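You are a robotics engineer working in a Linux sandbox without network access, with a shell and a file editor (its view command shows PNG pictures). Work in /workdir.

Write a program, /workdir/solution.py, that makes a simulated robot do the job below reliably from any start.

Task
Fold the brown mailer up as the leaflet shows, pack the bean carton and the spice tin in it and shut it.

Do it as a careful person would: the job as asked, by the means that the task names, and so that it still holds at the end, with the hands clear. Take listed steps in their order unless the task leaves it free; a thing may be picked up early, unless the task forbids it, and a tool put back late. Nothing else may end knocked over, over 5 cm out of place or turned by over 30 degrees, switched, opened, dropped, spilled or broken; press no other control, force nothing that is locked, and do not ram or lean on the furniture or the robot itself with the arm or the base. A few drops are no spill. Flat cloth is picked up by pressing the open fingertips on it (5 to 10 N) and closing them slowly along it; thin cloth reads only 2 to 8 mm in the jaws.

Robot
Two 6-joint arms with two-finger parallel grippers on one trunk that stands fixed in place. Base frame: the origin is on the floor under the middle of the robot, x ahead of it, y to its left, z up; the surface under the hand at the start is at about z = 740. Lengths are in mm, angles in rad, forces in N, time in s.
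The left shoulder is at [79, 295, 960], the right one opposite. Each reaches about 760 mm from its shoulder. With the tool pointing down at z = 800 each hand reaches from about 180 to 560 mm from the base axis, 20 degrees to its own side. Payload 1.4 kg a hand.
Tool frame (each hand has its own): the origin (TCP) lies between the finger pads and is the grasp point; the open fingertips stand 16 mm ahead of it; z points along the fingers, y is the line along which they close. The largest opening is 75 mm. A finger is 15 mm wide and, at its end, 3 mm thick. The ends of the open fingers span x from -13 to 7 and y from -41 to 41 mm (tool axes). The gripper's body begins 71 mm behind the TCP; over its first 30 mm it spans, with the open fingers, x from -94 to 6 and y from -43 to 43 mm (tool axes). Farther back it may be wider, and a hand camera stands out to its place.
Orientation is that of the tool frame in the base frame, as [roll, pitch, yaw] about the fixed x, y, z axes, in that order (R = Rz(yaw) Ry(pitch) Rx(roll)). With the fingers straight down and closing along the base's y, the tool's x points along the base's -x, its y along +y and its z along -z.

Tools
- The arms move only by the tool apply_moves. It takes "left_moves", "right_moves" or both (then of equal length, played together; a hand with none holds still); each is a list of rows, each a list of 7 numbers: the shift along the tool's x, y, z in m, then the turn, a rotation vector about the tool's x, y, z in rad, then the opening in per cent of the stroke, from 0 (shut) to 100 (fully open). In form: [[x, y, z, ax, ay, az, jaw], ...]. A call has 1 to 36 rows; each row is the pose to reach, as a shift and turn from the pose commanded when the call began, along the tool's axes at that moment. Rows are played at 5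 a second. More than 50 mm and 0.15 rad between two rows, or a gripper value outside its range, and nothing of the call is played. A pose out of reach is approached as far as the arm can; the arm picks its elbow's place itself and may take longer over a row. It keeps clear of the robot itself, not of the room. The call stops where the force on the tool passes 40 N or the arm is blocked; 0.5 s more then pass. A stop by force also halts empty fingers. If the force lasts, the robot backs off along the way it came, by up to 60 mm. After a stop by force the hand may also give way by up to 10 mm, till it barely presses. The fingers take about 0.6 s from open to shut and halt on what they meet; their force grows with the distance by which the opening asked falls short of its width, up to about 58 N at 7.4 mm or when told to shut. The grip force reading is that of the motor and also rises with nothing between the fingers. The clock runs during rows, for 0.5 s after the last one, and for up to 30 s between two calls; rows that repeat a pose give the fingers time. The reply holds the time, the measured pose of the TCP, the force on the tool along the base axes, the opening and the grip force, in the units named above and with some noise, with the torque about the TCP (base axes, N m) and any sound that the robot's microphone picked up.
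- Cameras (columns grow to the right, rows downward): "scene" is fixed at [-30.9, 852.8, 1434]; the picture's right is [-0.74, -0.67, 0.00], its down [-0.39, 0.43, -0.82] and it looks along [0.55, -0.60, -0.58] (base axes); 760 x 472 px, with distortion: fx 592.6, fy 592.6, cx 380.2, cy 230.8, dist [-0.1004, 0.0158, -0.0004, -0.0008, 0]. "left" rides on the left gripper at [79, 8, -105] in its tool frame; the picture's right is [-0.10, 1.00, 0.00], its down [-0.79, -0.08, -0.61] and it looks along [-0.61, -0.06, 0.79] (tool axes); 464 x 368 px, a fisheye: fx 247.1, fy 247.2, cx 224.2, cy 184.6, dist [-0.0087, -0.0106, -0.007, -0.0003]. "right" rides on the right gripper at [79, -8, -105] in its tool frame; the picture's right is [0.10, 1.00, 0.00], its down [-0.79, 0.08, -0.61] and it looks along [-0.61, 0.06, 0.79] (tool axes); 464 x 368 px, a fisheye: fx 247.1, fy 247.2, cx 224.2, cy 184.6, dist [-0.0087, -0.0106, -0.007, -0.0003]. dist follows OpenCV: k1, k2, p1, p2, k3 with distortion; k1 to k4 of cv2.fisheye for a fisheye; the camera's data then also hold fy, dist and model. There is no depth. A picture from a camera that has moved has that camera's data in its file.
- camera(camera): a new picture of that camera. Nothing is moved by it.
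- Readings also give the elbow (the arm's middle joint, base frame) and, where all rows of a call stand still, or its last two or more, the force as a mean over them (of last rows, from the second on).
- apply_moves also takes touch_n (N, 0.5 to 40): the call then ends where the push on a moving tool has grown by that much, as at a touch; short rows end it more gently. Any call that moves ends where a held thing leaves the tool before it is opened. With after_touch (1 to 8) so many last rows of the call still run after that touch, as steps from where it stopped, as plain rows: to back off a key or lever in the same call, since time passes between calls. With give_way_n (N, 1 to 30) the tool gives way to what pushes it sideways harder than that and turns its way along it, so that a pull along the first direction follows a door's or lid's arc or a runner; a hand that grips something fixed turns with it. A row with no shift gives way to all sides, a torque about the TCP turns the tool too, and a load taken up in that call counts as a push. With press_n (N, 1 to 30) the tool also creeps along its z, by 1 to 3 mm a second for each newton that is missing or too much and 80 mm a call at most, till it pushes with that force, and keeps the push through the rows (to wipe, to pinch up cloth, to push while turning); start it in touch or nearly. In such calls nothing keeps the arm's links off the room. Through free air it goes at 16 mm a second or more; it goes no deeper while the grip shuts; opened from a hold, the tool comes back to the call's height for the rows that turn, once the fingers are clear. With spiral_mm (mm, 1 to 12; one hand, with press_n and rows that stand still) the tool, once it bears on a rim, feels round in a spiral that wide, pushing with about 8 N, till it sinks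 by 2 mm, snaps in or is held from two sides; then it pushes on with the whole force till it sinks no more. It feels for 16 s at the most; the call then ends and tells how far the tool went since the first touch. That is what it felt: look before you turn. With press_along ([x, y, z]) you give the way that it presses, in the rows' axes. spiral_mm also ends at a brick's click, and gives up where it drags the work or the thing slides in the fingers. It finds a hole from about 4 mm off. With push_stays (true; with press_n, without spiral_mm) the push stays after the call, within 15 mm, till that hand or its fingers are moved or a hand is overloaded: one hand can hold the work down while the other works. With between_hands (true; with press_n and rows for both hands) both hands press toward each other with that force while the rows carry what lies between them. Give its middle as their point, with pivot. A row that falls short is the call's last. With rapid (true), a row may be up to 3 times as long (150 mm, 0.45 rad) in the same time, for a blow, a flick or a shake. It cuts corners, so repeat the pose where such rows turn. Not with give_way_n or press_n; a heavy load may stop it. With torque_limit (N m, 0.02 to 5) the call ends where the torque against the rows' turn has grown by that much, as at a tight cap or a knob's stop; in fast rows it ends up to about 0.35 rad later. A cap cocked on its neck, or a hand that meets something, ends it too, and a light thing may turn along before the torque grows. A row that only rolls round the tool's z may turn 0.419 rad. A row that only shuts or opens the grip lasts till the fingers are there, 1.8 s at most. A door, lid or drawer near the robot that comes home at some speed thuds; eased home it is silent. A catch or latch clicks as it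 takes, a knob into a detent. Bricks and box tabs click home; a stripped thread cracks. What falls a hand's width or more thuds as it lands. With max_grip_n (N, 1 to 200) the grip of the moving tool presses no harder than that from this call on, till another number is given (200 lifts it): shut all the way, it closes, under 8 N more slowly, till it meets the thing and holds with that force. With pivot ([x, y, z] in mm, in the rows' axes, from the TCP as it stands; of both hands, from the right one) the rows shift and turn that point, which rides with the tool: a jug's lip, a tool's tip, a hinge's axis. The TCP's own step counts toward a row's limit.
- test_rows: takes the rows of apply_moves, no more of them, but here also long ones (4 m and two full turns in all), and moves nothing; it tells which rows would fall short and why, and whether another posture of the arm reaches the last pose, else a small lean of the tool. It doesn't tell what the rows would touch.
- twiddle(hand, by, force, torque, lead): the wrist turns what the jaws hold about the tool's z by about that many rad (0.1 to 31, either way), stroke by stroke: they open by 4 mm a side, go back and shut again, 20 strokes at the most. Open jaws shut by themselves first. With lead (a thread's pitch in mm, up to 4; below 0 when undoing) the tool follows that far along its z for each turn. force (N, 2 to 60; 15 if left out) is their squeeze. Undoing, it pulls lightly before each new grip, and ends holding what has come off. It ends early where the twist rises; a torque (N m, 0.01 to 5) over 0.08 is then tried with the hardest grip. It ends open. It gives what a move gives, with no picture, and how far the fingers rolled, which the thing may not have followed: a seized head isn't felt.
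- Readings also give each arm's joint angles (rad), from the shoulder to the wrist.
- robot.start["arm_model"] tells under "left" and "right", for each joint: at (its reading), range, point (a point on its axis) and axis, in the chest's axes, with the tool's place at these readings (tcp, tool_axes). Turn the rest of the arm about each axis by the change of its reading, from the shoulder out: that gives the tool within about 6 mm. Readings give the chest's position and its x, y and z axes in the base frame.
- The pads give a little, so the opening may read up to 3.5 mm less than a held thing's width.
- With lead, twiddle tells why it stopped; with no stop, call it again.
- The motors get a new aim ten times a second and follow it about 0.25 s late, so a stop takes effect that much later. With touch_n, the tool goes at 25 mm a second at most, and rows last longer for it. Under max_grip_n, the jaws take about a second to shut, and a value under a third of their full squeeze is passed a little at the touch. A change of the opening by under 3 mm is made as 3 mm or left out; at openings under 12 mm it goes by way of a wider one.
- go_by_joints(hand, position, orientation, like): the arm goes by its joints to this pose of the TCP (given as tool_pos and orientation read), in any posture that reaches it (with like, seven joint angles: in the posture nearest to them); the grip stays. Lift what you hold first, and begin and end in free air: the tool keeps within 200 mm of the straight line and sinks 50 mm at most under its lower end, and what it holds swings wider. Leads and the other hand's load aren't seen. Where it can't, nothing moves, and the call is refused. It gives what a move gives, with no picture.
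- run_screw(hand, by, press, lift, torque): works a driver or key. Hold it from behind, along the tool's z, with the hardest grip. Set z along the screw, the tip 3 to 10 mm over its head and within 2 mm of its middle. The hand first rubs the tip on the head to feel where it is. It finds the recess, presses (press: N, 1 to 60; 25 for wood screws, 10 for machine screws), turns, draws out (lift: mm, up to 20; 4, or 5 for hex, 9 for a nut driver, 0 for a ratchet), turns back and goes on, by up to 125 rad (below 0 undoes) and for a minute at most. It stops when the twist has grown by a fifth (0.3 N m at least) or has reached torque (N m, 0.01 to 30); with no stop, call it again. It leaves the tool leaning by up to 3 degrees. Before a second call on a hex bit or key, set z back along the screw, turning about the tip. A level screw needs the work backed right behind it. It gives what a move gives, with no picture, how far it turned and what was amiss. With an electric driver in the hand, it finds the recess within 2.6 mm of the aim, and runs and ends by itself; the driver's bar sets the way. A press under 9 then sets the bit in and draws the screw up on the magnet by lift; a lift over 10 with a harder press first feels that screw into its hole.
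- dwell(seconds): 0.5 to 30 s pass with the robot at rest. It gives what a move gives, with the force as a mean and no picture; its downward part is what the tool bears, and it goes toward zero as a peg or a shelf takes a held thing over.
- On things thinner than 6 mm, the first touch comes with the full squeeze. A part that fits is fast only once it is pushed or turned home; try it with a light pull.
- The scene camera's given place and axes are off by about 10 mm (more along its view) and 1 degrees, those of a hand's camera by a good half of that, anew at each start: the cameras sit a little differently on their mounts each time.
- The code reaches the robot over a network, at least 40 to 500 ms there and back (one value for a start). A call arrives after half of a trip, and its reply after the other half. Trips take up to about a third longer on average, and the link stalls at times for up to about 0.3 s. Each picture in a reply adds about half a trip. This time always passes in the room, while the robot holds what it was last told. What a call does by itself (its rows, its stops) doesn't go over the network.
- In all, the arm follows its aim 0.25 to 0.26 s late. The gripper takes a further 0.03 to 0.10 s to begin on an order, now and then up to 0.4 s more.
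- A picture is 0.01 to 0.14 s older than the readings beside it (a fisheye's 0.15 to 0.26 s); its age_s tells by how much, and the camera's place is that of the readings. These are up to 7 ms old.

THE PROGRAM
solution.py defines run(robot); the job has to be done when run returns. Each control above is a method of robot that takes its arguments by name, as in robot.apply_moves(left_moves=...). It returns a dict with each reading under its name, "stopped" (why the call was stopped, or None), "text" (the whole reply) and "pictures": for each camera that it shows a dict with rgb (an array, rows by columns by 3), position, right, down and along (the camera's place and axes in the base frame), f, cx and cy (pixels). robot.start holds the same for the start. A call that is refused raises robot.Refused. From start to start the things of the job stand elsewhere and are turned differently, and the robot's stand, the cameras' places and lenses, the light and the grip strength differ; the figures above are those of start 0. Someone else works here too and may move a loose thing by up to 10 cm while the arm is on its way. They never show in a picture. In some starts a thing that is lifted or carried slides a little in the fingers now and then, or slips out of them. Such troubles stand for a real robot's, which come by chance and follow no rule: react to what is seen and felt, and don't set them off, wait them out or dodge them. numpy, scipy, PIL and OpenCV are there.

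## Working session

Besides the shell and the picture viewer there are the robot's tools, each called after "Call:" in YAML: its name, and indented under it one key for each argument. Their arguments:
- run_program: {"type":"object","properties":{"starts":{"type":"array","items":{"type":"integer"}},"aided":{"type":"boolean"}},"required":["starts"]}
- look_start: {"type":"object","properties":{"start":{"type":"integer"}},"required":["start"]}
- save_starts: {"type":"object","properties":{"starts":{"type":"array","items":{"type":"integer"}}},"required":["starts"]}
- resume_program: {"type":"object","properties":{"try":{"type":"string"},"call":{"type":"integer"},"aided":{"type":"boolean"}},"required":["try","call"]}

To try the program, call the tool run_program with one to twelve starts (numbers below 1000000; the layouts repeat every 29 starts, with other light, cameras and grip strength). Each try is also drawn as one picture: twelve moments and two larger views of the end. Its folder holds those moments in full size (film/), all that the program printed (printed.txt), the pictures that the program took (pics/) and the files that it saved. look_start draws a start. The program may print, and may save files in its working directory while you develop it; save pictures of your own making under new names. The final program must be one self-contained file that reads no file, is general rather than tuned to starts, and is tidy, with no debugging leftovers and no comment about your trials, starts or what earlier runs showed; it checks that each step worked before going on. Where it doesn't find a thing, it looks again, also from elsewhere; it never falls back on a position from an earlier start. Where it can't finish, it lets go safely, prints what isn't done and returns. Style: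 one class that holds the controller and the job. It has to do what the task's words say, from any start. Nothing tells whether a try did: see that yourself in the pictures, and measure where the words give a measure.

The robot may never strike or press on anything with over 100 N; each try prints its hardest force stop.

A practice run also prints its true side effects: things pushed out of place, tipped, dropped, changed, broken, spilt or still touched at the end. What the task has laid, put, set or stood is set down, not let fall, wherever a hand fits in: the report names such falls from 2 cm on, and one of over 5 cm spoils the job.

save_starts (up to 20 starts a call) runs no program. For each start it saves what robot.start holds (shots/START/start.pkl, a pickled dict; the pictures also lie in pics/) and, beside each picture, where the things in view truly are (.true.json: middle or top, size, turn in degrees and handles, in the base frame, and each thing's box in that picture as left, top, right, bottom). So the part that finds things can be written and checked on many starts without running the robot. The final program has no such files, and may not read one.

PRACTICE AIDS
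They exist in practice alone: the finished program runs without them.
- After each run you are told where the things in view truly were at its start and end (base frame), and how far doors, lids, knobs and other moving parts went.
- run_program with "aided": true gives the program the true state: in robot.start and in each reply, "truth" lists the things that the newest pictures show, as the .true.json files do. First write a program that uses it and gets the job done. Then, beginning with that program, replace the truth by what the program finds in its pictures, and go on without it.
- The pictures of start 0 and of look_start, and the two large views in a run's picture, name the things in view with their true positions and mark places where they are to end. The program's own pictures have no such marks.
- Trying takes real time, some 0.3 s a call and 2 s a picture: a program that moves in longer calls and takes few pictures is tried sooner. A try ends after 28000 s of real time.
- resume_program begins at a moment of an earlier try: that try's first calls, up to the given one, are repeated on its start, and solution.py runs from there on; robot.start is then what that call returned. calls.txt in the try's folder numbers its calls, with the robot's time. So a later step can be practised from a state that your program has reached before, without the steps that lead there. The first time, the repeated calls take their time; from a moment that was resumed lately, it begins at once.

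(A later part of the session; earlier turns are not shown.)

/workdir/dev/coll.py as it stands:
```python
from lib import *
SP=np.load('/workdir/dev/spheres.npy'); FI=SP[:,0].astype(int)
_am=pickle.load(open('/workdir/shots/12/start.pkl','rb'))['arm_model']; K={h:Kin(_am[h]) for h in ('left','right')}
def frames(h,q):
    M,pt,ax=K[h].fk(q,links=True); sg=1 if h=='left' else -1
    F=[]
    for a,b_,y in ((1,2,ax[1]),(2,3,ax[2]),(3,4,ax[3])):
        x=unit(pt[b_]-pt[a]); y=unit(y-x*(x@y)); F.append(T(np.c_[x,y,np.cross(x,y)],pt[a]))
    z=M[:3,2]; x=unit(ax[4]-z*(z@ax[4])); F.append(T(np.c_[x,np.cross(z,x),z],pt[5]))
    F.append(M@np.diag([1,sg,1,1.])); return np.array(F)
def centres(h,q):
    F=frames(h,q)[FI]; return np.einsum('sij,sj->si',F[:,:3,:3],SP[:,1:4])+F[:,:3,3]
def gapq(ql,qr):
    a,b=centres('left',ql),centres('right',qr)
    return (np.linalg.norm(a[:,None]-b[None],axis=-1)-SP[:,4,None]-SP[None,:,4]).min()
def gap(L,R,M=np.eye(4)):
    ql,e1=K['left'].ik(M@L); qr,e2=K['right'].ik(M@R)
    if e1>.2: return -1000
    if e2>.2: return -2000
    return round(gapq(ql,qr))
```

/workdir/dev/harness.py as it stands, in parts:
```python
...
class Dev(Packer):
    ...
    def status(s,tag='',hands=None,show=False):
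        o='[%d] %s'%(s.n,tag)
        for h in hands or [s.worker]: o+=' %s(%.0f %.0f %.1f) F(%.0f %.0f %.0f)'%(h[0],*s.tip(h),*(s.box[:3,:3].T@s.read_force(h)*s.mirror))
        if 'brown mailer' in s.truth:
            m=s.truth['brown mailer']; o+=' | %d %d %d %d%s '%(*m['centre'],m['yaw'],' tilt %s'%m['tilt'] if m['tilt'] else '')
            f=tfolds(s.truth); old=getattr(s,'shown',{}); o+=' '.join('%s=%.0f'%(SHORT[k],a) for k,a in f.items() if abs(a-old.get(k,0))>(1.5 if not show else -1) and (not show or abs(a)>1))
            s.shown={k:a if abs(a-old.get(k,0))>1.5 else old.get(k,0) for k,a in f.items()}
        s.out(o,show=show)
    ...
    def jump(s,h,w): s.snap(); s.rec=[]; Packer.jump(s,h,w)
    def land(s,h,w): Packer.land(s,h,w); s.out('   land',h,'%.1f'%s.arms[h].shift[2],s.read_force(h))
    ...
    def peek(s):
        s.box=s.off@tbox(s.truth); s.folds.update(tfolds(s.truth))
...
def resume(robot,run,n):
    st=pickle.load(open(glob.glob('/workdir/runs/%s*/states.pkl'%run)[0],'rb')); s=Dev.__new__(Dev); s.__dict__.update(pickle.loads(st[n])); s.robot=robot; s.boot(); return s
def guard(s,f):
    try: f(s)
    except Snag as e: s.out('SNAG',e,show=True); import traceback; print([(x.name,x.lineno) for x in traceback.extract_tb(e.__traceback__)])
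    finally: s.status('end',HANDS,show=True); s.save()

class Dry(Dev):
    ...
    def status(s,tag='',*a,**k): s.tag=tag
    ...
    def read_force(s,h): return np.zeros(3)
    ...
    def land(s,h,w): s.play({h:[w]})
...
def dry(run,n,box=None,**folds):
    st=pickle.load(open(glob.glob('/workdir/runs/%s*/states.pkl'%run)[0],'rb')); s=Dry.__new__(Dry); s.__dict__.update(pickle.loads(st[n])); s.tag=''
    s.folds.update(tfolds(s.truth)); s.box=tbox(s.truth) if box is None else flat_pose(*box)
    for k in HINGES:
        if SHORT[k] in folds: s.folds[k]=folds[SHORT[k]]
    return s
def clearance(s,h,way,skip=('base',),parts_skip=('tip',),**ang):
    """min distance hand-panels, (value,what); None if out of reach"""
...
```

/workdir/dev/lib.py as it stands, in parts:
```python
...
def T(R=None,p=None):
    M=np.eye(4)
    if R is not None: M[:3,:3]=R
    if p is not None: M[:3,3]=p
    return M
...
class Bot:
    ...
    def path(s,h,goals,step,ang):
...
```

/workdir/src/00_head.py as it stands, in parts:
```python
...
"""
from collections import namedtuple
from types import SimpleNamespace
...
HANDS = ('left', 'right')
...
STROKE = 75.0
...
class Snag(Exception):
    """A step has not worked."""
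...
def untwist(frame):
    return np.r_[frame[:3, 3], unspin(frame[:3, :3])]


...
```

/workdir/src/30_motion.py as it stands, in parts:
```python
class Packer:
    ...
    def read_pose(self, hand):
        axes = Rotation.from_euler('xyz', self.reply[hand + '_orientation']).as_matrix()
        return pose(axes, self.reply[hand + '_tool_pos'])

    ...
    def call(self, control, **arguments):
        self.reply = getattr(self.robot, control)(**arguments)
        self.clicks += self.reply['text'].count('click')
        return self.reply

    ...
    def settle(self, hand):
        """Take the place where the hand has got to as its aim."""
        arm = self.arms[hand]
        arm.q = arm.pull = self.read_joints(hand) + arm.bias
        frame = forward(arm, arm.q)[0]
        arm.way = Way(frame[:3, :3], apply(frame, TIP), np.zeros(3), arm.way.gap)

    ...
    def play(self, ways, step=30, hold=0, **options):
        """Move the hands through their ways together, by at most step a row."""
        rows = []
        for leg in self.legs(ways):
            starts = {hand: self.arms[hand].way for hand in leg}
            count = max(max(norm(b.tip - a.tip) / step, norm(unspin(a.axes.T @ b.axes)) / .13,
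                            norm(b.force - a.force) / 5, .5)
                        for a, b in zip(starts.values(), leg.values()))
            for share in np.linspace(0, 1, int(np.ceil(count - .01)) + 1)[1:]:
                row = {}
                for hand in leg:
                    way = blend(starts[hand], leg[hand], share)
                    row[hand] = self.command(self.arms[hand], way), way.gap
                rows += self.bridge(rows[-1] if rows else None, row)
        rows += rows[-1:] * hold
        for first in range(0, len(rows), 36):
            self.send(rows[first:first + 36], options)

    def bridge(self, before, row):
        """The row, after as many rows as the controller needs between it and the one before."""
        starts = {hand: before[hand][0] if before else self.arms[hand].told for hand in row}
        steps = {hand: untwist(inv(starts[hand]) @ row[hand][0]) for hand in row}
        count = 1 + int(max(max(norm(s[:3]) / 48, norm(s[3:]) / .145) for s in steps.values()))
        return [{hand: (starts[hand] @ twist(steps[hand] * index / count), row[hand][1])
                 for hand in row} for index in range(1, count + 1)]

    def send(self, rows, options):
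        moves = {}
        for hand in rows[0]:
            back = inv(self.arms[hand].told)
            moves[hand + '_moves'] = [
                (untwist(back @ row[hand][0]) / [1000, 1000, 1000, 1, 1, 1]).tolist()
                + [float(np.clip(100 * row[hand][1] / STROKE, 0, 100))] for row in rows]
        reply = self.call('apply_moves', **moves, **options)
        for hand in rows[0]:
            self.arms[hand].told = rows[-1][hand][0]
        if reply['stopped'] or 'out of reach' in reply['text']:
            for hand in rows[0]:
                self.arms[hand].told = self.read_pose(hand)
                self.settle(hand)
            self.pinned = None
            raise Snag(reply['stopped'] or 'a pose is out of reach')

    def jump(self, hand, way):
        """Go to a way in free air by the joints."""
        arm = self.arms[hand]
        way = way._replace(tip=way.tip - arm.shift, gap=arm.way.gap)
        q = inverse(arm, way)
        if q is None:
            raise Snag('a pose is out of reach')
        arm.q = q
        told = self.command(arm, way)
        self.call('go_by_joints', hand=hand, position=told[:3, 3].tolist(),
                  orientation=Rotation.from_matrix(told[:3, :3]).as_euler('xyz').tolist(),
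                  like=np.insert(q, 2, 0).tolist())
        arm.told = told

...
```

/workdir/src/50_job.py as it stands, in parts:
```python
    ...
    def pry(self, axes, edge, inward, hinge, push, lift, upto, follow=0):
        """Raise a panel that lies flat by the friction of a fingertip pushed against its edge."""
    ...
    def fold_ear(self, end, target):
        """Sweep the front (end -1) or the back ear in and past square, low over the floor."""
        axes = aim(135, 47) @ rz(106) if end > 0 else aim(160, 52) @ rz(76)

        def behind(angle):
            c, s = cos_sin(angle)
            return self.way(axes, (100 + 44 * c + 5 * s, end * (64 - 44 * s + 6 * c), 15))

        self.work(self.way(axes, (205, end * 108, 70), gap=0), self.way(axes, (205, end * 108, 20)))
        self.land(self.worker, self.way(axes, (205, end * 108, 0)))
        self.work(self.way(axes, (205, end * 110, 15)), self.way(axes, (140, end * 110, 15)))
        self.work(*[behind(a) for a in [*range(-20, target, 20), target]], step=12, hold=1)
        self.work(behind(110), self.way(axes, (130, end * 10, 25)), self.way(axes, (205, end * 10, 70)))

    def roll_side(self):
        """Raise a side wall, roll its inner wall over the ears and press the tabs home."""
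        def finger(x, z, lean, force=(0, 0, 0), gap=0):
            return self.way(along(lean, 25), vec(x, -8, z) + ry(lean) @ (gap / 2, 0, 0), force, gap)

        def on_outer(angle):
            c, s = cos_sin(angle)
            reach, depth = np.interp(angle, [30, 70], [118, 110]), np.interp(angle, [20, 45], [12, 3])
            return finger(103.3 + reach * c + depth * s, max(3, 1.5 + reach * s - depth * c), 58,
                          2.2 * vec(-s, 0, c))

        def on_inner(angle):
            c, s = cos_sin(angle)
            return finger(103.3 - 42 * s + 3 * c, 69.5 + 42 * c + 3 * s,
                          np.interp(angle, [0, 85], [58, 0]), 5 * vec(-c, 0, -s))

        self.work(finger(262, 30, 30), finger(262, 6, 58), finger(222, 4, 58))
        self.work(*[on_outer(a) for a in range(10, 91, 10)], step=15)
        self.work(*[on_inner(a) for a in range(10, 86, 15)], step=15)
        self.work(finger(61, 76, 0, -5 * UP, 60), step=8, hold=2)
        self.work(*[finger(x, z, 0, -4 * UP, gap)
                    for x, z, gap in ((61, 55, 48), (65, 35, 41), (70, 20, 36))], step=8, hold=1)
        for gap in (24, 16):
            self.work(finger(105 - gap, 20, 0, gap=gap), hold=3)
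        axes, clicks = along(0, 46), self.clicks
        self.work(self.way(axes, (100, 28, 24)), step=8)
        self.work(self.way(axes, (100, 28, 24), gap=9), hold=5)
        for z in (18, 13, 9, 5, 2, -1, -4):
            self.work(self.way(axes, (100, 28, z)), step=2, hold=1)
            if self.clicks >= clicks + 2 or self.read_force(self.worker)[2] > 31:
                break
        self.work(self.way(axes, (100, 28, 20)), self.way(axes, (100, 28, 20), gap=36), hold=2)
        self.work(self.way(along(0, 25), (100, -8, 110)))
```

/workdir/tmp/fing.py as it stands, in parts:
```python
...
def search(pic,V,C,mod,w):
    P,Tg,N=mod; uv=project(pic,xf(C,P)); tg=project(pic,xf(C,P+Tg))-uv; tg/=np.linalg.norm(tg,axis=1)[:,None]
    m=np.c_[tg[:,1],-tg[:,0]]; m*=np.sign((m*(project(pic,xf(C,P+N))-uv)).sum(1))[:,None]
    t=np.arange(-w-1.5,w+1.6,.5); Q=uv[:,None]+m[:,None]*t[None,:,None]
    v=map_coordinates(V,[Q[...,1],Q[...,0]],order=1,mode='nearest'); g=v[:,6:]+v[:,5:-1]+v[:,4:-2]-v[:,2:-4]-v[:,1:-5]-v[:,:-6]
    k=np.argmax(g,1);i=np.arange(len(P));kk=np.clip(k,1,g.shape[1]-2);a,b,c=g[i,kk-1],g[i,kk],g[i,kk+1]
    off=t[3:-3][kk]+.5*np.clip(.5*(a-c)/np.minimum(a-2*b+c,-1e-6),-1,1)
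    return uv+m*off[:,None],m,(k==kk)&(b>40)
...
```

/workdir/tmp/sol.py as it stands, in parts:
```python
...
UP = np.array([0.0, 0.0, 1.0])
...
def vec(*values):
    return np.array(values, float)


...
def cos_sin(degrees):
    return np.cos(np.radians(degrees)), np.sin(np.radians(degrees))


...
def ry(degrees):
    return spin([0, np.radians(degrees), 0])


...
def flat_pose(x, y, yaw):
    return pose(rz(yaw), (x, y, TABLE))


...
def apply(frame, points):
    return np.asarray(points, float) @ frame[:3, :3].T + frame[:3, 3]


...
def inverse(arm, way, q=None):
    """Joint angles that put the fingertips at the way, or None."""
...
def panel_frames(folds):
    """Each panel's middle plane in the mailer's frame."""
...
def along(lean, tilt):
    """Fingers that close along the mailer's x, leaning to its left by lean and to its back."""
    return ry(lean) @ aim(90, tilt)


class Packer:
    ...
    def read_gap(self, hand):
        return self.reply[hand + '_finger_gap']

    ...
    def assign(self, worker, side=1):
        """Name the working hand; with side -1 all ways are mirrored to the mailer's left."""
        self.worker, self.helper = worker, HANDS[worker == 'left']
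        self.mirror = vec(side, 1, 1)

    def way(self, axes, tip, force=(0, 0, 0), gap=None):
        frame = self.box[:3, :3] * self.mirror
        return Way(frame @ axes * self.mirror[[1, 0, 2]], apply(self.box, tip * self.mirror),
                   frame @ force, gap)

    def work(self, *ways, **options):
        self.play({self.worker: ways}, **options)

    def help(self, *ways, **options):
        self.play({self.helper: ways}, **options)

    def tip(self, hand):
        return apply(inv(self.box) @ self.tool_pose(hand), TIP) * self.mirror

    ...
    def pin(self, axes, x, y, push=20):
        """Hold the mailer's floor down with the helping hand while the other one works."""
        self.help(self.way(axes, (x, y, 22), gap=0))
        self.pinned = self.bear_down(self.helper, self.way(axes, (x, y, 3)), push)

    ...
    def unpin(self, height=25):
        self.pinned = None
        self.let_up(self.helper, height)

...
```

```bash
cd /workdir; python - <<'E'
s=open('src/50_job.py').read()
s=s.replace("""        self.work(self.way(axes, (205, end * 108, 70), gap=0), self.way(axes, (205, end * 108, 20)))
        self.land(self.worker, self.way(axes, (205, end * 108, 0)))
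        self.work(self.way(axes, (205, end * 110, 15)), self.way(axes, (140, end * 110, 15)))
""","""        self.work(self.way(axes, (205, end * 110, 70), gap=0), self.way(axes, (190, end * 110, 17)),
                  self.way(axes, (140, end * 110, 17)))
""").replace("6 * c), 15))","6 * c), 17))")
i=s.index("    def roll_side(")
s=s[:i]+'''    def roll_side(self):
        """Raise a side wall, roll its inner wall over the ears and press the tabs home."""
        def finger(x, z, lean, force=(0, 0, 0), gap=0):
            return self.way(along(lean, 25), vec(x, -8, z) + ry(lean) @ (gap / 2, 0, 0), force, gap)

        def on_outer(angle):
            c, s = cos_sin(angle)
            reach, depth = np.interp(angle, [30, 70], [118, 110]), np.interp(angle, [20, 45], [12, 3])
            return finger(103.3 + reach * c + depth * s, max(3, 1.5 + reach * s - depth * c), 58,
                          2.2 * vec(-s, 0, c), np.interp(angle, [45, 90], [0, 58]))

        def on_inner(angle):
            c, s = cos_sin(angle)
            x, z = 103.3 - 42 * s + 3 * c, 69.5 + 42 * c + 3 * s
            return finger(x, z, min(58, np.degrees(np.arctan2(z - 55, 111 - x))),
                          np.interp(angle, [70, 110], [5, 3]) * vec(-c * (c > 0), 0, -s),
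                          min(58, np.hypot(z - 55, 111 - x)))

        self.work(finger(262, 30, 30), finger(262, 6, 58), finger(222, 4, 58))
        self.work(*[on_outer(a) for a in range(10, 91, 10)], step=15)
        self.work(*[on_inner(a) for a in range(10, 71, 15)], step=12)
        self.work(*[on_inner(a) for a in range(80, 111, 10)], step=12)
        self.work(finger(68, 40, 0, -3 * UP, 43), finger(76, 24, 0, -3 * UP, 36), step=8, hold=1)
        self.work(finger(76, 24, 0, gap=36)._replace(gap=0), hold=4, max_grip_n=25)
        axes, clicks = along(0, 46), self.clicks
        self.work(self.way(along(0, 25), (100, -8, 24)), hold=2)
        self.work(self.way(along(0, 25), (100, -8, 24), gap=15), hold=2, max_grip_n=200)
        self.work(self.way(axes, (100, 28, 24)), step=8)
        self.work(self.way(axes, (100, 28, 24), gap=10), hold=5)
        for z in (18, 13, 9, 5, 2, -1, -4):
            self.work(self.way(axes, (100, 28, z)), step=2, hold=1)
            if self.clicks >= clicks + 2 or self.read_force(self.worker)[2] > 33:
                break
        self.work(self.way(axes, (100, 28, 20)), self.way(axes, (100, 28, 20), gap=36), hold=2)
        self.work(self.way(along(0, 25), (100, -8, 110)))
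'''
open('src/50_job.py','w').write(s)
s=open('dev/harness.py').read()
s=s.replace("""o+=' %s(%.0f %.0f %.1f) F(%.0f %.0f %.0f)'%(h[0],*s.tip(h),*(s.box[:3,:3].T@s.read_force(h)*s.mirror))""","""o+=' %s(%.0f %.0f %.1f) F(%.0f %.0f %.0f)'%(h[0],*s.tip(h),*(s.box[:3,:3].T@s.read_force(h)*s.mirror))+(' g%.1f/%.0f'%(s.read_gap(h),s.reply[h+'_grip_force']) if s.read_gap(h)>1 else '')""")
s=s.replace("""m=s.truth['brown mailer']; o+=' | %d %d %d %d%s '%(*m['centre'],m['yaw'],' tilt %s'%m['tilt'] if m['tilt'] else '')""","""m=s.truth['brown mailer']; b=' | %d %d %d %d%s '%(*m['centre'],m['yaw'],' tilt %s'%m['tilt'] if m['tilt'] else ''); o+=b if show or b!=getattr(s,'lastb',0) else ' | '; s.lastb=b""")
open('dev/harness.py','w').write(s)
E
cat > solution.py <<'E'
import sys; sys.path.insert(0,'/workdir/dev')
from harness import *
def job(s):
    P=along(-10,27)
    def hold(hand,side):
        s.assign(hand,side)
        s.jump(s.worker,s.way(along(45,10),(230,0,120)))
        s.jump(s.helper,s.way(P,(-150,-40,140))); s.help(s.way(P,(-42,-25,110)))
        s.pin(P,-42,-8,20); s.peek()
    def free():
        s.unpin(20); s.help(s.way(P,(-42,-25,110)),s.way(P,(-150,-40,140))); s.peek()
    for hand,side in (('left',-1),('right',1)):
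        if side>0: hold(hand,side)
        for i in range(3*(side>0)):
            s.pry(along(0,25),(242,-8),(-1,0),(103.3,0),7,1.8,40); s.peek(); f=s.folds
            if 142*np.sin(np.radians(f['outer',side]))+74*np.sin(np.radians(f['ridge',side]))+67*np.sin(np.radians(f['inner',side]))>7: break
        s.roll_side(); s.work(s.way(along(0,25),(230,-8,130)))
        free(); s.status('rolled',show=True)
def run(robot): guard(resume(robot,'090',278),job)
E
```

```text
(no output)
```

Call:
resume_program:
  try: "090_start12"
  call: 278
  aided: true

```text
start 12: the program ran to its end; ended at 515 s after 5 calls; force stops 0; side effects: sampler is still touched; sampler left side is still touched; sampler left inner is still touched; picture: runs/092_start12/film.png
truly, at the start (base frame, mm): brown mailer middle [376.0, -12.0, 741.0], turned -94.0 degrees; bean carton middle [499.0, 350.0, 751.0], turned -21.0 degrees; brown mailer inside top [380.0, -13.0, 743.0], turned -94.0 degrees; spice tin middle [559.0, -252.0, 749.0], turned -167.0 degrees; brown mailer right inner wall middle [361.0, -223.0, 741.0], turned to 0.0 degrees (shut 90.0, open 0.0); brown mailer right wall top middle [364.0, -187.0, 741.0], turned to 0.0 degrees (shut 90.0, open 0.0); brown mailer right outer wall middle [367.0, -149.0, 741.0], turned to 0.0 degrees (shut 90.0, open 0.0); brown mailer right front ear middle [273.0, -133.0, 741.0], turned to -0.0 degrees (shut 90.0, open 0.0); brown mailer left inner wall middle [391.0, 199.0, 741.0], turned to 0.0 degrees (shut 90.0, open 0.0); brown mailer right back ear middle [461.0, -146.0, 741.0], turned to 0.0 degrees (shut 90.0, open 0.0); brown mailer left wall top middle [388.0, 162.0, 741.0], turned to 0.0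 degrees (shut 90.0, open 0.0); brown mailer left front ear middle [291.0, 122.0, 741.0], turned to -0.0 degrees (shut 90.0, open 0.0)
truly, at the end (base frame, mm): brown mailer middle [422.0, -3.0, 741.0], turned -90.0 degrees; bean carton middle [508.0, 351.0, 751.0], turned -21.0 degrees; brown mailer inside top [426.0, -3.0, 743.0], turned -90.0 degrees; spice tin middle [498.0, -482.0, 749.0], turned -167.0 degrees; brown mailer left inner wall middle [422.0, 78.0, 787.0], turned to 106.5 degrees (shut 90.0, open 0.0); brown mailer left outer wall middle [422.0, 101.0, 776.0], turned to 89.2 degrees (shut 90.0, open 0.0); brown mailer left wall top middle [422.0, 99.0, 812.0], turned to 39.8 degrees (shut 90.0, open 0.0); brown mailer left front ear middle [381.0, 97.0, 779.0], turned to 89.3 degrees (shut 90.0, open 0.0); brown mailer left back ear middle [463.0, 97.0, 779.0], turned to 89.4 degrees (shut 90.0, open 0.0); brown mailer right front ear middle [380.0, -108.0, 779.0], turned to 79.7 degrees (shut 90.0, open 0.0); brown mailer front wall middle [353.0, -3.0, 774.0], turned to 77.3 degrees (shut 90.0, open 0.0); brown mailer right back ear middle [464.0, -108.0, 779.0], turned to 79.2 degrees (shut 90.0, open 0.0); brown mailer right outer wall middle [423.0, -140.0, 742.0], turned to 0.0 degrees (shut 90.0, open 0.0); brown mailer back wall middle [491.0, -3.0, 775.0], turned to 78.7 degrees (shut 90.0, open 0.0); brown mailer left lid wing middle [499.0, 115.0, 869.0], turned to 0.0 degrees (shut 90.0, open 0.0); brown mailer right wall top middle [423.0, -178.0, 742.0], turned to -0.1 degrees (shut 90.0, open 0.0)
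truly, parts that move: brown mailer right inner wall turns from 90 (shut) to 0 (open) degrees: 0 at the start, 0 to 0 on the way, -0 at the end; brown mailer right wall top turns from 90 (shut) to 0 (open) degrees: 0 at the start, -0.1 to 0 on the way, -0.1 at the end; brown mailer right outer wall turns from 90 (shut) to 0 (open) degrees: 0 at the start, 0 to 0 on the way, 0 at the end; brown mailer right front ear turns from 90 (shut) to 0 (open) degrees: -0 at the start, -5.4 to 146 on the way, 79.7 at the end; brown mailer left inner wall turns from 90 (shut) to 0 (open) degrees: 0 at the start, -1 to 106.5 on the way, 106.5 at the end; brown mailer right back ear turns from 90 (shut) to 0 (open) degrees: 0 at the start, -27.1 to 144.9 on the way, 79.2 at the end; brown mailer left wall top turns from 90 (shut) to 0 (open) degrees: 0 at the start, 0 to 59.6 on the way, 39.8 at the end; brown mailer left front ear turns from 90 (shut) to 0 (open) degrees: -0 at the start, -5.4 to 145.3 on the way, 89.3 at the end
  [283] ['stopped in row 7 (left hand): the held thing left the tool; the commanded pose is now the measured one']
SNAG stopped in row 7 (left hand): the held thing left the tool; the commanded pose is now the measured one
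[('guard', 109), ('job', 17), ('roll_side', 609), ('work', 396), ('play', 74), ('play', 342), ('send', 367)]
[283] end l(85 -6 29.9) F(2 -2 6) g37.2/7 r(-42 -11 2.8) F(-2 -2 8) | 422 -3 741 -90 fearR=80 innerL=106 bearR=79 topL=40 fearL=89 outerL=89 front=77 bearL=89 back=79 lid=10
```

```bash
cd /workdir; grep -v "pin:\|job:\|hold:\|free:" runs/092*/trace.txt | cut -c1-150
```

```text
[279] roll_side:605 l(221 -14 3.3) F(2 1 -2) | 422 -3 741 -90 outerL=5
[280] roll_side:606 l(121 -13 86.1) F(2 -3 1) g57.8/0 | innerL=7 topL=26 fearL=85 outerL=75 front=76 bearL=85 back=78
[281] roll_side:607 l(86 -12 69.9) F(-1 0 2) g54.7/1 | innerL=13 topL=60 fearL=94 outerL=89 bearL=93
[282] roll_side:608 l(84 -11 55.3) F(2 -2 3) g49.0/1 | innerL=65 topL=52 fearL=98 outerL=92 bearL=97
  [283] ['stopped in row 7 (left hand): the held thing left the tool; the commanded pose is now the measured one']
[283] roll_side:609 l(85 -6 29.9) F(2 -2 6) g37.2/7 | innerL=106 topL=40 fearL=89 outerL=89 bearL=89
SNAG stopped in row 7 (left hand): the held thing left the tool; the commanded pose is now the measured one
[283] end l(85 -6 29.9) F(2 -2 6) g37.2/7 r(-42 -11 2.8) F(-2 -2 8) | 422 -3 741 -90 fearR=80 innerL=106 bearR=79 topL=40 fearL=89 outerL=89 front=77 
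```

```bash
cd /workdir; python - <<'E'
s=open('src/30_motion.py').read()
old=s[s.index("        for first in range(0, len(rows), 36):"):s.index("    def bridge(")]
new='''        while rows:
            rows = self.bridge(None, rows[0]) + rows[1:]
            rows = rows[self.send(rows[:36], options):]

'''
s=s.replace(old,new)
old=s[s.index("    def send("):s.index("    def jump(")]
new='''    def send(self, rows, options):
        """Play rows of poses and gaps; gives how many were played."""
        moves = {}
        for hand in rows[0]:
            back = inv(self.arms[hand].told)
            moves[hand + '_moves'] = [
                (untwist(back @ row[hand][0]) / [1000, 1000, 1000, 1, 1, 1]).tolist()
                + [float(np.clip(100 * row[hand][1] / STROKE, 0, 100))] for row in rows]
            self.arms[hand].told = rows[-1][hand][0]
        reply = self.call('apply_moves', **moves, **options)
        if not reply['stopped'] and 'out of reach' not in reply['text']:
            return len(rows)
        for hand in HANDS:
            self.arms[hand].told = self.read_pose(hand)
        slipped = re.search(r'row (\\d+).*held thing left', reply['text'])
        if slipped:
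            return max(1, int(slipped[1]))
        for hand in HANDS:
            self.settle(hand)
        self.pinned = None
        raise Snag(reply['stopped'] or 'a pose is out of reach')

'''
s=s.replace(old,new)
open('src/30_motion.py','w').write(s)
s=open('src/00_head.py').read()
s=s.replace("from collections import","import re\nfrom collections import")
open('src/00_head.py','w').write(s)
E
```

```text
(no output)
```

Call:
resume_program:
  try: "090_start12"
  call: 278
  aided: true

```text
start 12: the program ran to its end; ended at 620 s after 57 calls; force stops 0; side effects: none; picture: runs/093_start12/film.png
truly, at the start (base frame, mm): brown mailer middle [376.0, -12.0, 741.0], turned -94.0 degrees; bean carton middle [499.0, 350.0, 751.0], turned -21.0 degrees; brown mailer inside top [380.0, -13.0, 743.0], turned -94.0 degrees; spice tin middle [559.0, -252.0, 749.0], turned -167.0 degrees; brown mailer right inner wall middle [361.0, -223.0, 741.0], turned to 0.0 degrees (shut 90.0, open 0.0); brown mailer right wall top middle [364.0, -187.0, 741.0], turned to 0.0 degrees (shut 90.0, open 0.0); brown mailer right outer wall middle [367.0, -149.0, 741.0], turned to 0.0 degrees (shut 90.0, open 0.0); brown mailer right front ear middle [273.0, -133.0, 741.0], turned to -0.0 degrees (shut 90.0, open 0.0); brown mailer left inner wall middle [391.0, 199.0, 741.0], turned to 0.0 degrees (shut 90.0, open 0.0); brown mailer right back ear middle [461.0, -146.0, 741.0], turned to 0.0 degrees (shut 90.0, open 0.0); brown mailer left wall top middle [388.0, 162.0, 741.0], turned to 0.0 degrees (shut 90.0, open 0.0); brown mailer left front ear middle [291.0, 122.0, 741.0], turned to -0.0 degrees (shut 90.0, open 0.0)
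truly, at the end (base frame, mm): brown mailer middle [448.0, -6.0, 741.0], turned -92.0 degrees; bean carton middle [508.0, 351.0, 751.0], turned -21.0 degrees; brown mailer inside top [452.0, -6.0, 743.0], turned -92.0 degrees; spice tin middle [498.0, -482.0, 749.0], turned -167.0 degrees; brown mailer left lid wing middle [506.0, 109.0, 869.0], turned to 0.0 degrees (shut 90.0, open 0.0); brown mailer left wall top middle [451.0, 94.0, 810.0], turned to 84.3 degrees (shut 90.0, open 0.0); brown mailer left front ear middle [417.0, 95.0, 775.0], turned to 89.5 degrees (shut 90.0, open 0.0); brown mailer left outer wall middle [451.0, 97.0, 776.0], turned to 89.6 degrees (shut 90.0, open 0.0); brown mailer left inner wall middle [451.0, 90.0, 777.0], turned to 95.1 degrees (shut 90.0, open 0.0); brown mailer right lid wing middle [498.0, -125.0, 869.0], turned to -0.1 degrees (shut 90.0, open 0.0); brown mailer left back ear middle [486.0, 93.0, 775.0], turned to 89.5 degrees (shut 90.0, open 0.0); brown mailer right wall top middle [444.0, -106.0, 810.0], turned to 80.6 degrees (shut 90.0, open 0.0); brown mailer right front ear middle [410.0, -105.0, 775.0], turned to 89.5 degrees (shut 90.0, open 0.0); brown mailer right outer wall middle [444.0, -110.0, 776.0], turned to 89.7 degrees (shut 90.0, open 0.0); brown mailer right inner wall middle [444.0, -102.0, 777.0], turned to 98.7 degrees (shut 90.0, open 0.0); brown mailer right back ear middle [478.0, -107.0, 775.0], turned to 89.6 degrees (shut 90.0, open 0.0)
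truly, parts that move: brown mailer right inner wall turns from 90 (shut) to 0 (open) degrees: 0 at the start, -0.8 to 101.1 on the way, 98.7 at the end; brown mailer right wall top turns from 90 (shut) to 0 (open) degrees: 0 at the start, -0.1 to 99 on the way, 80.6 at the end; brown mailer right outer wall turns from 90 (shut) to 0 (open) degrees: 0 at the start, 0 to 90.1 on the way, 89.7 at the end; brown mailer right front ear turns from 90 (shut) to 0 (open) degrees: -0 at the start, -0 to 89.7 on the way, 89.5 at the end; brown mailer left inner wall turns from 90 (shut) to 0 (open) degrees: 0 at the start, -1 to 121.5 on the way, 95.1 at the end; brown mailer right back ear turns from 90 (shut) to 0 (open) degrees: 0 at the start, 0 to 89.7 on the way, 89.6 at the end; brown mailer left wall top turns from 90 (shut) to 0 (open) degrees: 0 at the start, 0 to 84.5 on the way, 84.3 at the end; brown mailer left front ear turns from 90 (shut) to 0 (open) degrees: -0 at the start, -0 to 98 on the way, 89.5 at the end
  [283] ['stopped in row 7 (left hand): the held thing left the tool; the commanded pose is now the measured one']
  [288] ['stopped in row 2 (left hand): the held thing left the tool; the commanded pose is now the measured one']
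  [289] ['stopped in row 2 (left hand): the held thing left the tool; the commanded pose is now the measured one']
  [294] ['heard: click, click']
[299] rolled l(228 -54 128.8) F(1 2 0) g36.1/0 | 437 -6 741 -97 fearR=80 innerL=95 bearR=79 topL=84 fearL=90 outerL=90 front=88 bearL=90 back=88 lid=10
  [328] ['stopped in row 2 (right hand): the held thing left the tool; the commanded pose is now the measured one']
  [330] ['heard: click, click']
[335] rolled r(229 -43 128.6) F(-1 2 0) g36.5/0 | 448 -6 741 -92 innerR=99 topR=81 outerR=90 fearR=90 innerL=95 bearR=90 topL=84 fearL=90 outerL=90 front=89 bearL=90 back=89 lid=8
[335] end l(-156 -40 138.6) F(1 3 -0) r(229 -43 128.6) F(-1 2 0) g36.5/0 | 448 -6 741 -92 innerR=99 topR=81 outerR=90 fearR=90 innerL=95 bearR=90 topL=84 fearL=90 outerL=90 front=89 bearL=90 back=89 lid=8
```

```bash
cd /workdir; grep -v "pin:\|job:\|hold:\|free:" runs/093*/trace.txt | cut -c1-150 | tail -n +5
```

```text
  [283] ['stopped in row 7 (left hand): the held thing left the tool; the commanded pose is now the measured one']
[283] roll_side:616 l(85 -6 30.2) F(1 -2 6) g37.2/6 | innerL=106 topL=40 fearL=89 outerL=89 bearL=89
[284] roll_side:617 l(88 -5 29.3) F(-0 -4 12) g30.0/21 | 423 -3 741 -90 innerL=112 front=78
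[285] roll_side:619 l(91 -5 29.3) F(-4 -3 10) g26.6/22 | topL=42
     ! r body-fearR 4@[ 43 -17  2.]
[286] roll_side:620 l(94 -5 28.7) F(-1 -3 9) g19.4/38 | innerL=117 topL=48 back=80
[287] roll_side:621 l(94 17 19.4) F(-0 -8 11) g16.7/18 | 432 -4 741 -95 topL=55 front=80
  [288] ['stopped in row 2 (left hand): the held thing left the tool; the commanded pose is now the measured one']
  [289] ['stopped in row 2 (left hand): the held thing left the tool; the commanded pose is now the measured one']
[290] roll_side:622 l(97 21 19.7) F(-2 -2 2) g9.5/5 | 433 -4 741 -95 innerL=120 topL=59 front=82 back=82
     ! r body-fearR 2@[ 44 -23  2.]
[291] roll_side:624 l(97 21 18.8) F(1 -10 21) g9.5/5 | 434 -4 741 -95 
     ! l body-topL 3@[-102  4  18.] l body-innerL 3@[-102  4  18.]
[292] roll_side:624 l(97 25 17.9) F(4 -16 31) g9.9/6 | 435 -5 741 -96 innerL=112 topL=68
     ! l body-outerL 2@[-102  3  13.]
[293] roll_side:624 l(97 26 14.7) F(3 -15 32) g9.9/7 | 436 -5 741 -97 innerL=105 topL=75
     ! l body-fearL 2@[-103  0  9.] l body-outerL 0@[-103  0  9.]
  [294] ['heard: click, click']
[294] roll_side:624 l(97 28 13.1) F(4 -18 34) g10.3/8 | 437 -6 741 -97 innerL=98 topL=82 front=84 back=84
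     ! l body-front 0@[-103  -3  5.] l body-fearL 1@[-103  -3  7.] l body-outerL -1@[-103  -3  5.] r body-fearR 3@[ 44 -25  2.]
[295] roll_side:627 l(103 26 19.5) F(-1 1 -2) g36.1/0 | innerL=95 topL=84 front=87 back=88
[296] roll_side:628 l(97 -1 110.6) F(-1 -0 -2) g36.1/0 | 
[299] rolled l(228 -54 128.8) F(1 2 0) g36.1/0 | 437 -6 741 -97 fearR=80 innerL=95 bearR=79 topL=84 fearL=90 outerL=90 front=88 bearL=90 back=88 lid=1
   land left 2.6 [-2.  2. 12.]
     ! l body-fearL 3@[-42 -14  2.] l body-topL -1@[-42 -14  2.] l body-innerL 0@[-42 -14  2.]
[310] pry:483 r(250 -14 23.9) F(1 -0 1) | 
   land right 3.3 [-6. -1. 12.]
[315] pry:485 r(243 -11 0.3) F(0 -2 0) | 
[316] pry:487 r(241 -10 -0.2) F(8 -5 13) | 
[317] pry:496 r(197 -9 89.4) F(2 -1 -2) | innerR=15 topR=30 outerR=20
[318] pry:498 r(251 -9 94.5) F(-2 3 -0) | innerR=-1 topR=10
[319] roll_side:612 r(222 -14 1.7) F(-0 1 2) | outerR=5
[320] roll_side:613 r(121 -11 85.8) F(2 -2 2) g58.1/0 | innerR=7 topR=22 outerR=77 fearR=88 bearR=88
[321] roll_side:614 r(84 -11 72.2) F(-1 1 1) g55.5/1 | innerR=12 topR=56 outerR=90
[322] roll_side:615 r(85 -11 55.9) F(1 -2 3) g49.0/0 | topR=99 fearR=90 bearR=90
[323] roll_side:616 r(91 -10 22.3) F(-1 -0 3) g36.5/0 | innerR=57
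[324] roll_side:617 r(90 -8 24.4) F(-1 1 0) g23.2/20 | innerR=70 topR=93
[325] roll_side:619 r(93 -8 24.8) F(-2 1 0) g18.6/19 | innerR=87 topR=81
[326] roll_side:620 r(94 -8 24.7) F(-0 -0 1) g16.7/11 | innerR=93 topR=77
[327] roll_side:621 r(95 15 17.8) F(-1 -5 5) g16.0/7 | 446 -6 741 -92 innerR=101 topR=72
  [328] ['stopped in row 2 (right hand): the held thing left the tool; the commanded pose is now the measured one']
[329] roll_side:622 r(97 21 18.9) F(-2 -2 1) g10.3/1 | 448 -6 741 -92 topR=80
     ! l body-outerL 1@[-43 -19  2.] l body-topL -0@[-43 -19  2.] l body-innerL 1@[-43 -19  2.]
  [330] ['heard: click, click']
[330] roll_side:624 r(97 23 16.7) F(1 -7 10) g10.3/1 | front=89 back=89
[331] roll_side:627 r(102 26 18.9) F(-0 -0 -1) g36.5/0 | innerR=99
[332] roll_side:628 r(96 -5 110.2) F(-1 -0 -1) g36.5/0 | 
[335] rolled r(229 -43 128.6) F(-1 2 0) g36.5/0 | 448 -6 741 -92 innerR=99 topR=81 outerR=90 fearR=90 innerL=95 bearR=90 topL=84 fearL=90 outerL=90 fr
[335] end l(-156 -40 138.6) F(1 3 -0) r(229 -43 128.6) F(-1 2 0) g36.5/0 | 448 -6 741 -92 innerR=99 topR=81 outerR=90 fearR=90 innerL=95 bearR=90 topL
```

```bash
cd /workdir; cat > tmp/d.py <<'E'
import sys; sys.path.insert(0,'/workdir/dev')
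from harness import *
import coll,itertools
s=dry('093',335,box=(425,0,-90),lid=0); s.assign('right'); s.clear=False
print(np.degrees(s.arms['right'].limits))
def grip(tau,g,flip,x=64,r=36,lid=0):
    f=dict(s.folds); f['tuck']=tau; f['lid']=lid; F=panel_frames(f)['tuck']
    c,s_=cos_sin(g); z=-vec(c,s_,0); xx=flip*vec(s_,-c,0); R=np.c_[xx,np.cross(z,xx),z]
    return s.way(F[:3,:3]@R,apply(F,(x,249.3+r,0)),gap=3)
res=[]
for box in ((440,0,-90),(460,0,-110),(480,0,-130),(460,60,-130),(500,60,-150)):
  s.box=flat_pose(*box)
  for g,flip in itertools.product((0,10,20,30,45,60),(1,-1)):
    o=[]; q0=None
    for tau in range(0,161,10):
        w=grip(tau,g,flip); q=inverse(s.arms['right'],w,q0)
        c,q=clearance(s,'right',w,skip=('base','tuck'),parts_skip=(),tuck=tau) if q is not None else ((-99,'unreach'),None)
        if c[0]<0: break
        q0=q; o.append(c[0])
    res.append((tau,c,box,g,flip,o))
for r in sorted(res,key=lambda r:-r[0])[:14]: print(r)
E
cd tmp && python d.py
```

```text
[[-148.  173.]
 [ -88.  118.]
 [   2.  175.]
 [ -88.   88.]
 [   2.  178.]
 [-118.  118.]]
(110, (-2, 'limit'), (440, 0, -90), 0, 1, [0, 0, 0, 1, 1, 1, 1, 1, 1, 1, 0])
(100, (-99, 'unreach'), (440, 0, -90), 30, -1, [9, 10, 10, 11, 13, 14, 16, 13, 10, 3])
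(100, (-99, 'unreach'), (480, 0, -130), 45, 1, [33, 33, 33, 33, 33, 33, 24, 17, 14, 0])
(100, (-99, 'unreach'), (480, 0, -130), 60, 1, [28, 34, 34, 34, 34, 34, 34, 28, 22, 9])
(100, (-99, 'unreach'), (460, 60, -130), 45, 1, [33, 33, 33, 33, 33, 26, 14, 6, 2, 3])
(100, (-99, 'unreach'), (460, 60, -130), 60, 1, [29, 34, 34, 34, 34, 34, 30, 22, 15, 12])
(100, (-5, 'limit'), (500, 60, -150), 10, 1, [33, 33, 29, 24, 20, 16, 14, 13, 8, 2])
(100, (-4, 'limit'), (500, 60, -150), 20, 1, [33, 33, 33, 31, 25, 21, 17, 15, 14, 6])
(100, (-4, 'limit'), (500, 60, -150), 30, 1, [33, 33, 33, 33, 33, 31, 26, 22, 21, 12])
(100, (-99, 'unreach'), (500, 60, -150), 45, 1, [33, 33, 33, 33, 33, 32, 24, 17, 11, 9])
(90, (-2, 'limit'), (440, 0, -90), 10, 1, [6, 7, 9, 10, 11, 12, 13, 14, 10])
(90, (-99, 'unreach'), (440, 0, -90), 20, 1, [15, 17, 19, 21, 23, 25, 26, 25, 9])
(90, (-99, 'unreach'), (440, 0, -90), 30, 1, [25, 28, 30, 33, 33, 33, 32, 26, 9])
(90, (-99, 'unreach'), (440, 0, -90), 45, 1, [12, 32, 33, 33, 33, 33, 32, 25, 11])
```

```bash
cd /workdir; ls; ls src dev tmp | head -150; wc -l src/* dev/*.py
```

```text
dev
pics
runs
shots
solution.py
src
start0
tmp
dev:
__pycache__
bot2.py
bot3.py
box.py
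cal.py
coll.py
harness.py
lib.py
mont.py
ops.py
spheres.npy
vis.py

src:
00_head.py
10_model.py
30_motion.py
50_job.py

tmp:
S.npy
a.png
b.png
body.pkl
c.png
c1.py
c2.py
c3.py
c4.py
cal.pkl
cal1.py
cal2.py
cal3.py
cal4.py
collB.pkl
d.py
fing.py
g.py
job_back.py
job_front.py
k.py
lay.py
m.png
o.py
reach.py
roll1.py
sol.py
t.py
top.py
  144 src/00_head.py
   82 src/10_model.py
  216 src/30_motion.py
  182 src/50_job.py
   63 dev/bot2.py
   49 dev/bot3.py
   65 dev/box.py
   56 dev/cal.py
   20 dev/coll.py
  141 dev/harness.py
  161 dev/lib.py
   15 dev/mont.py
  239 dev/ops.py
   38 dev/vis.py
 1471 total
```

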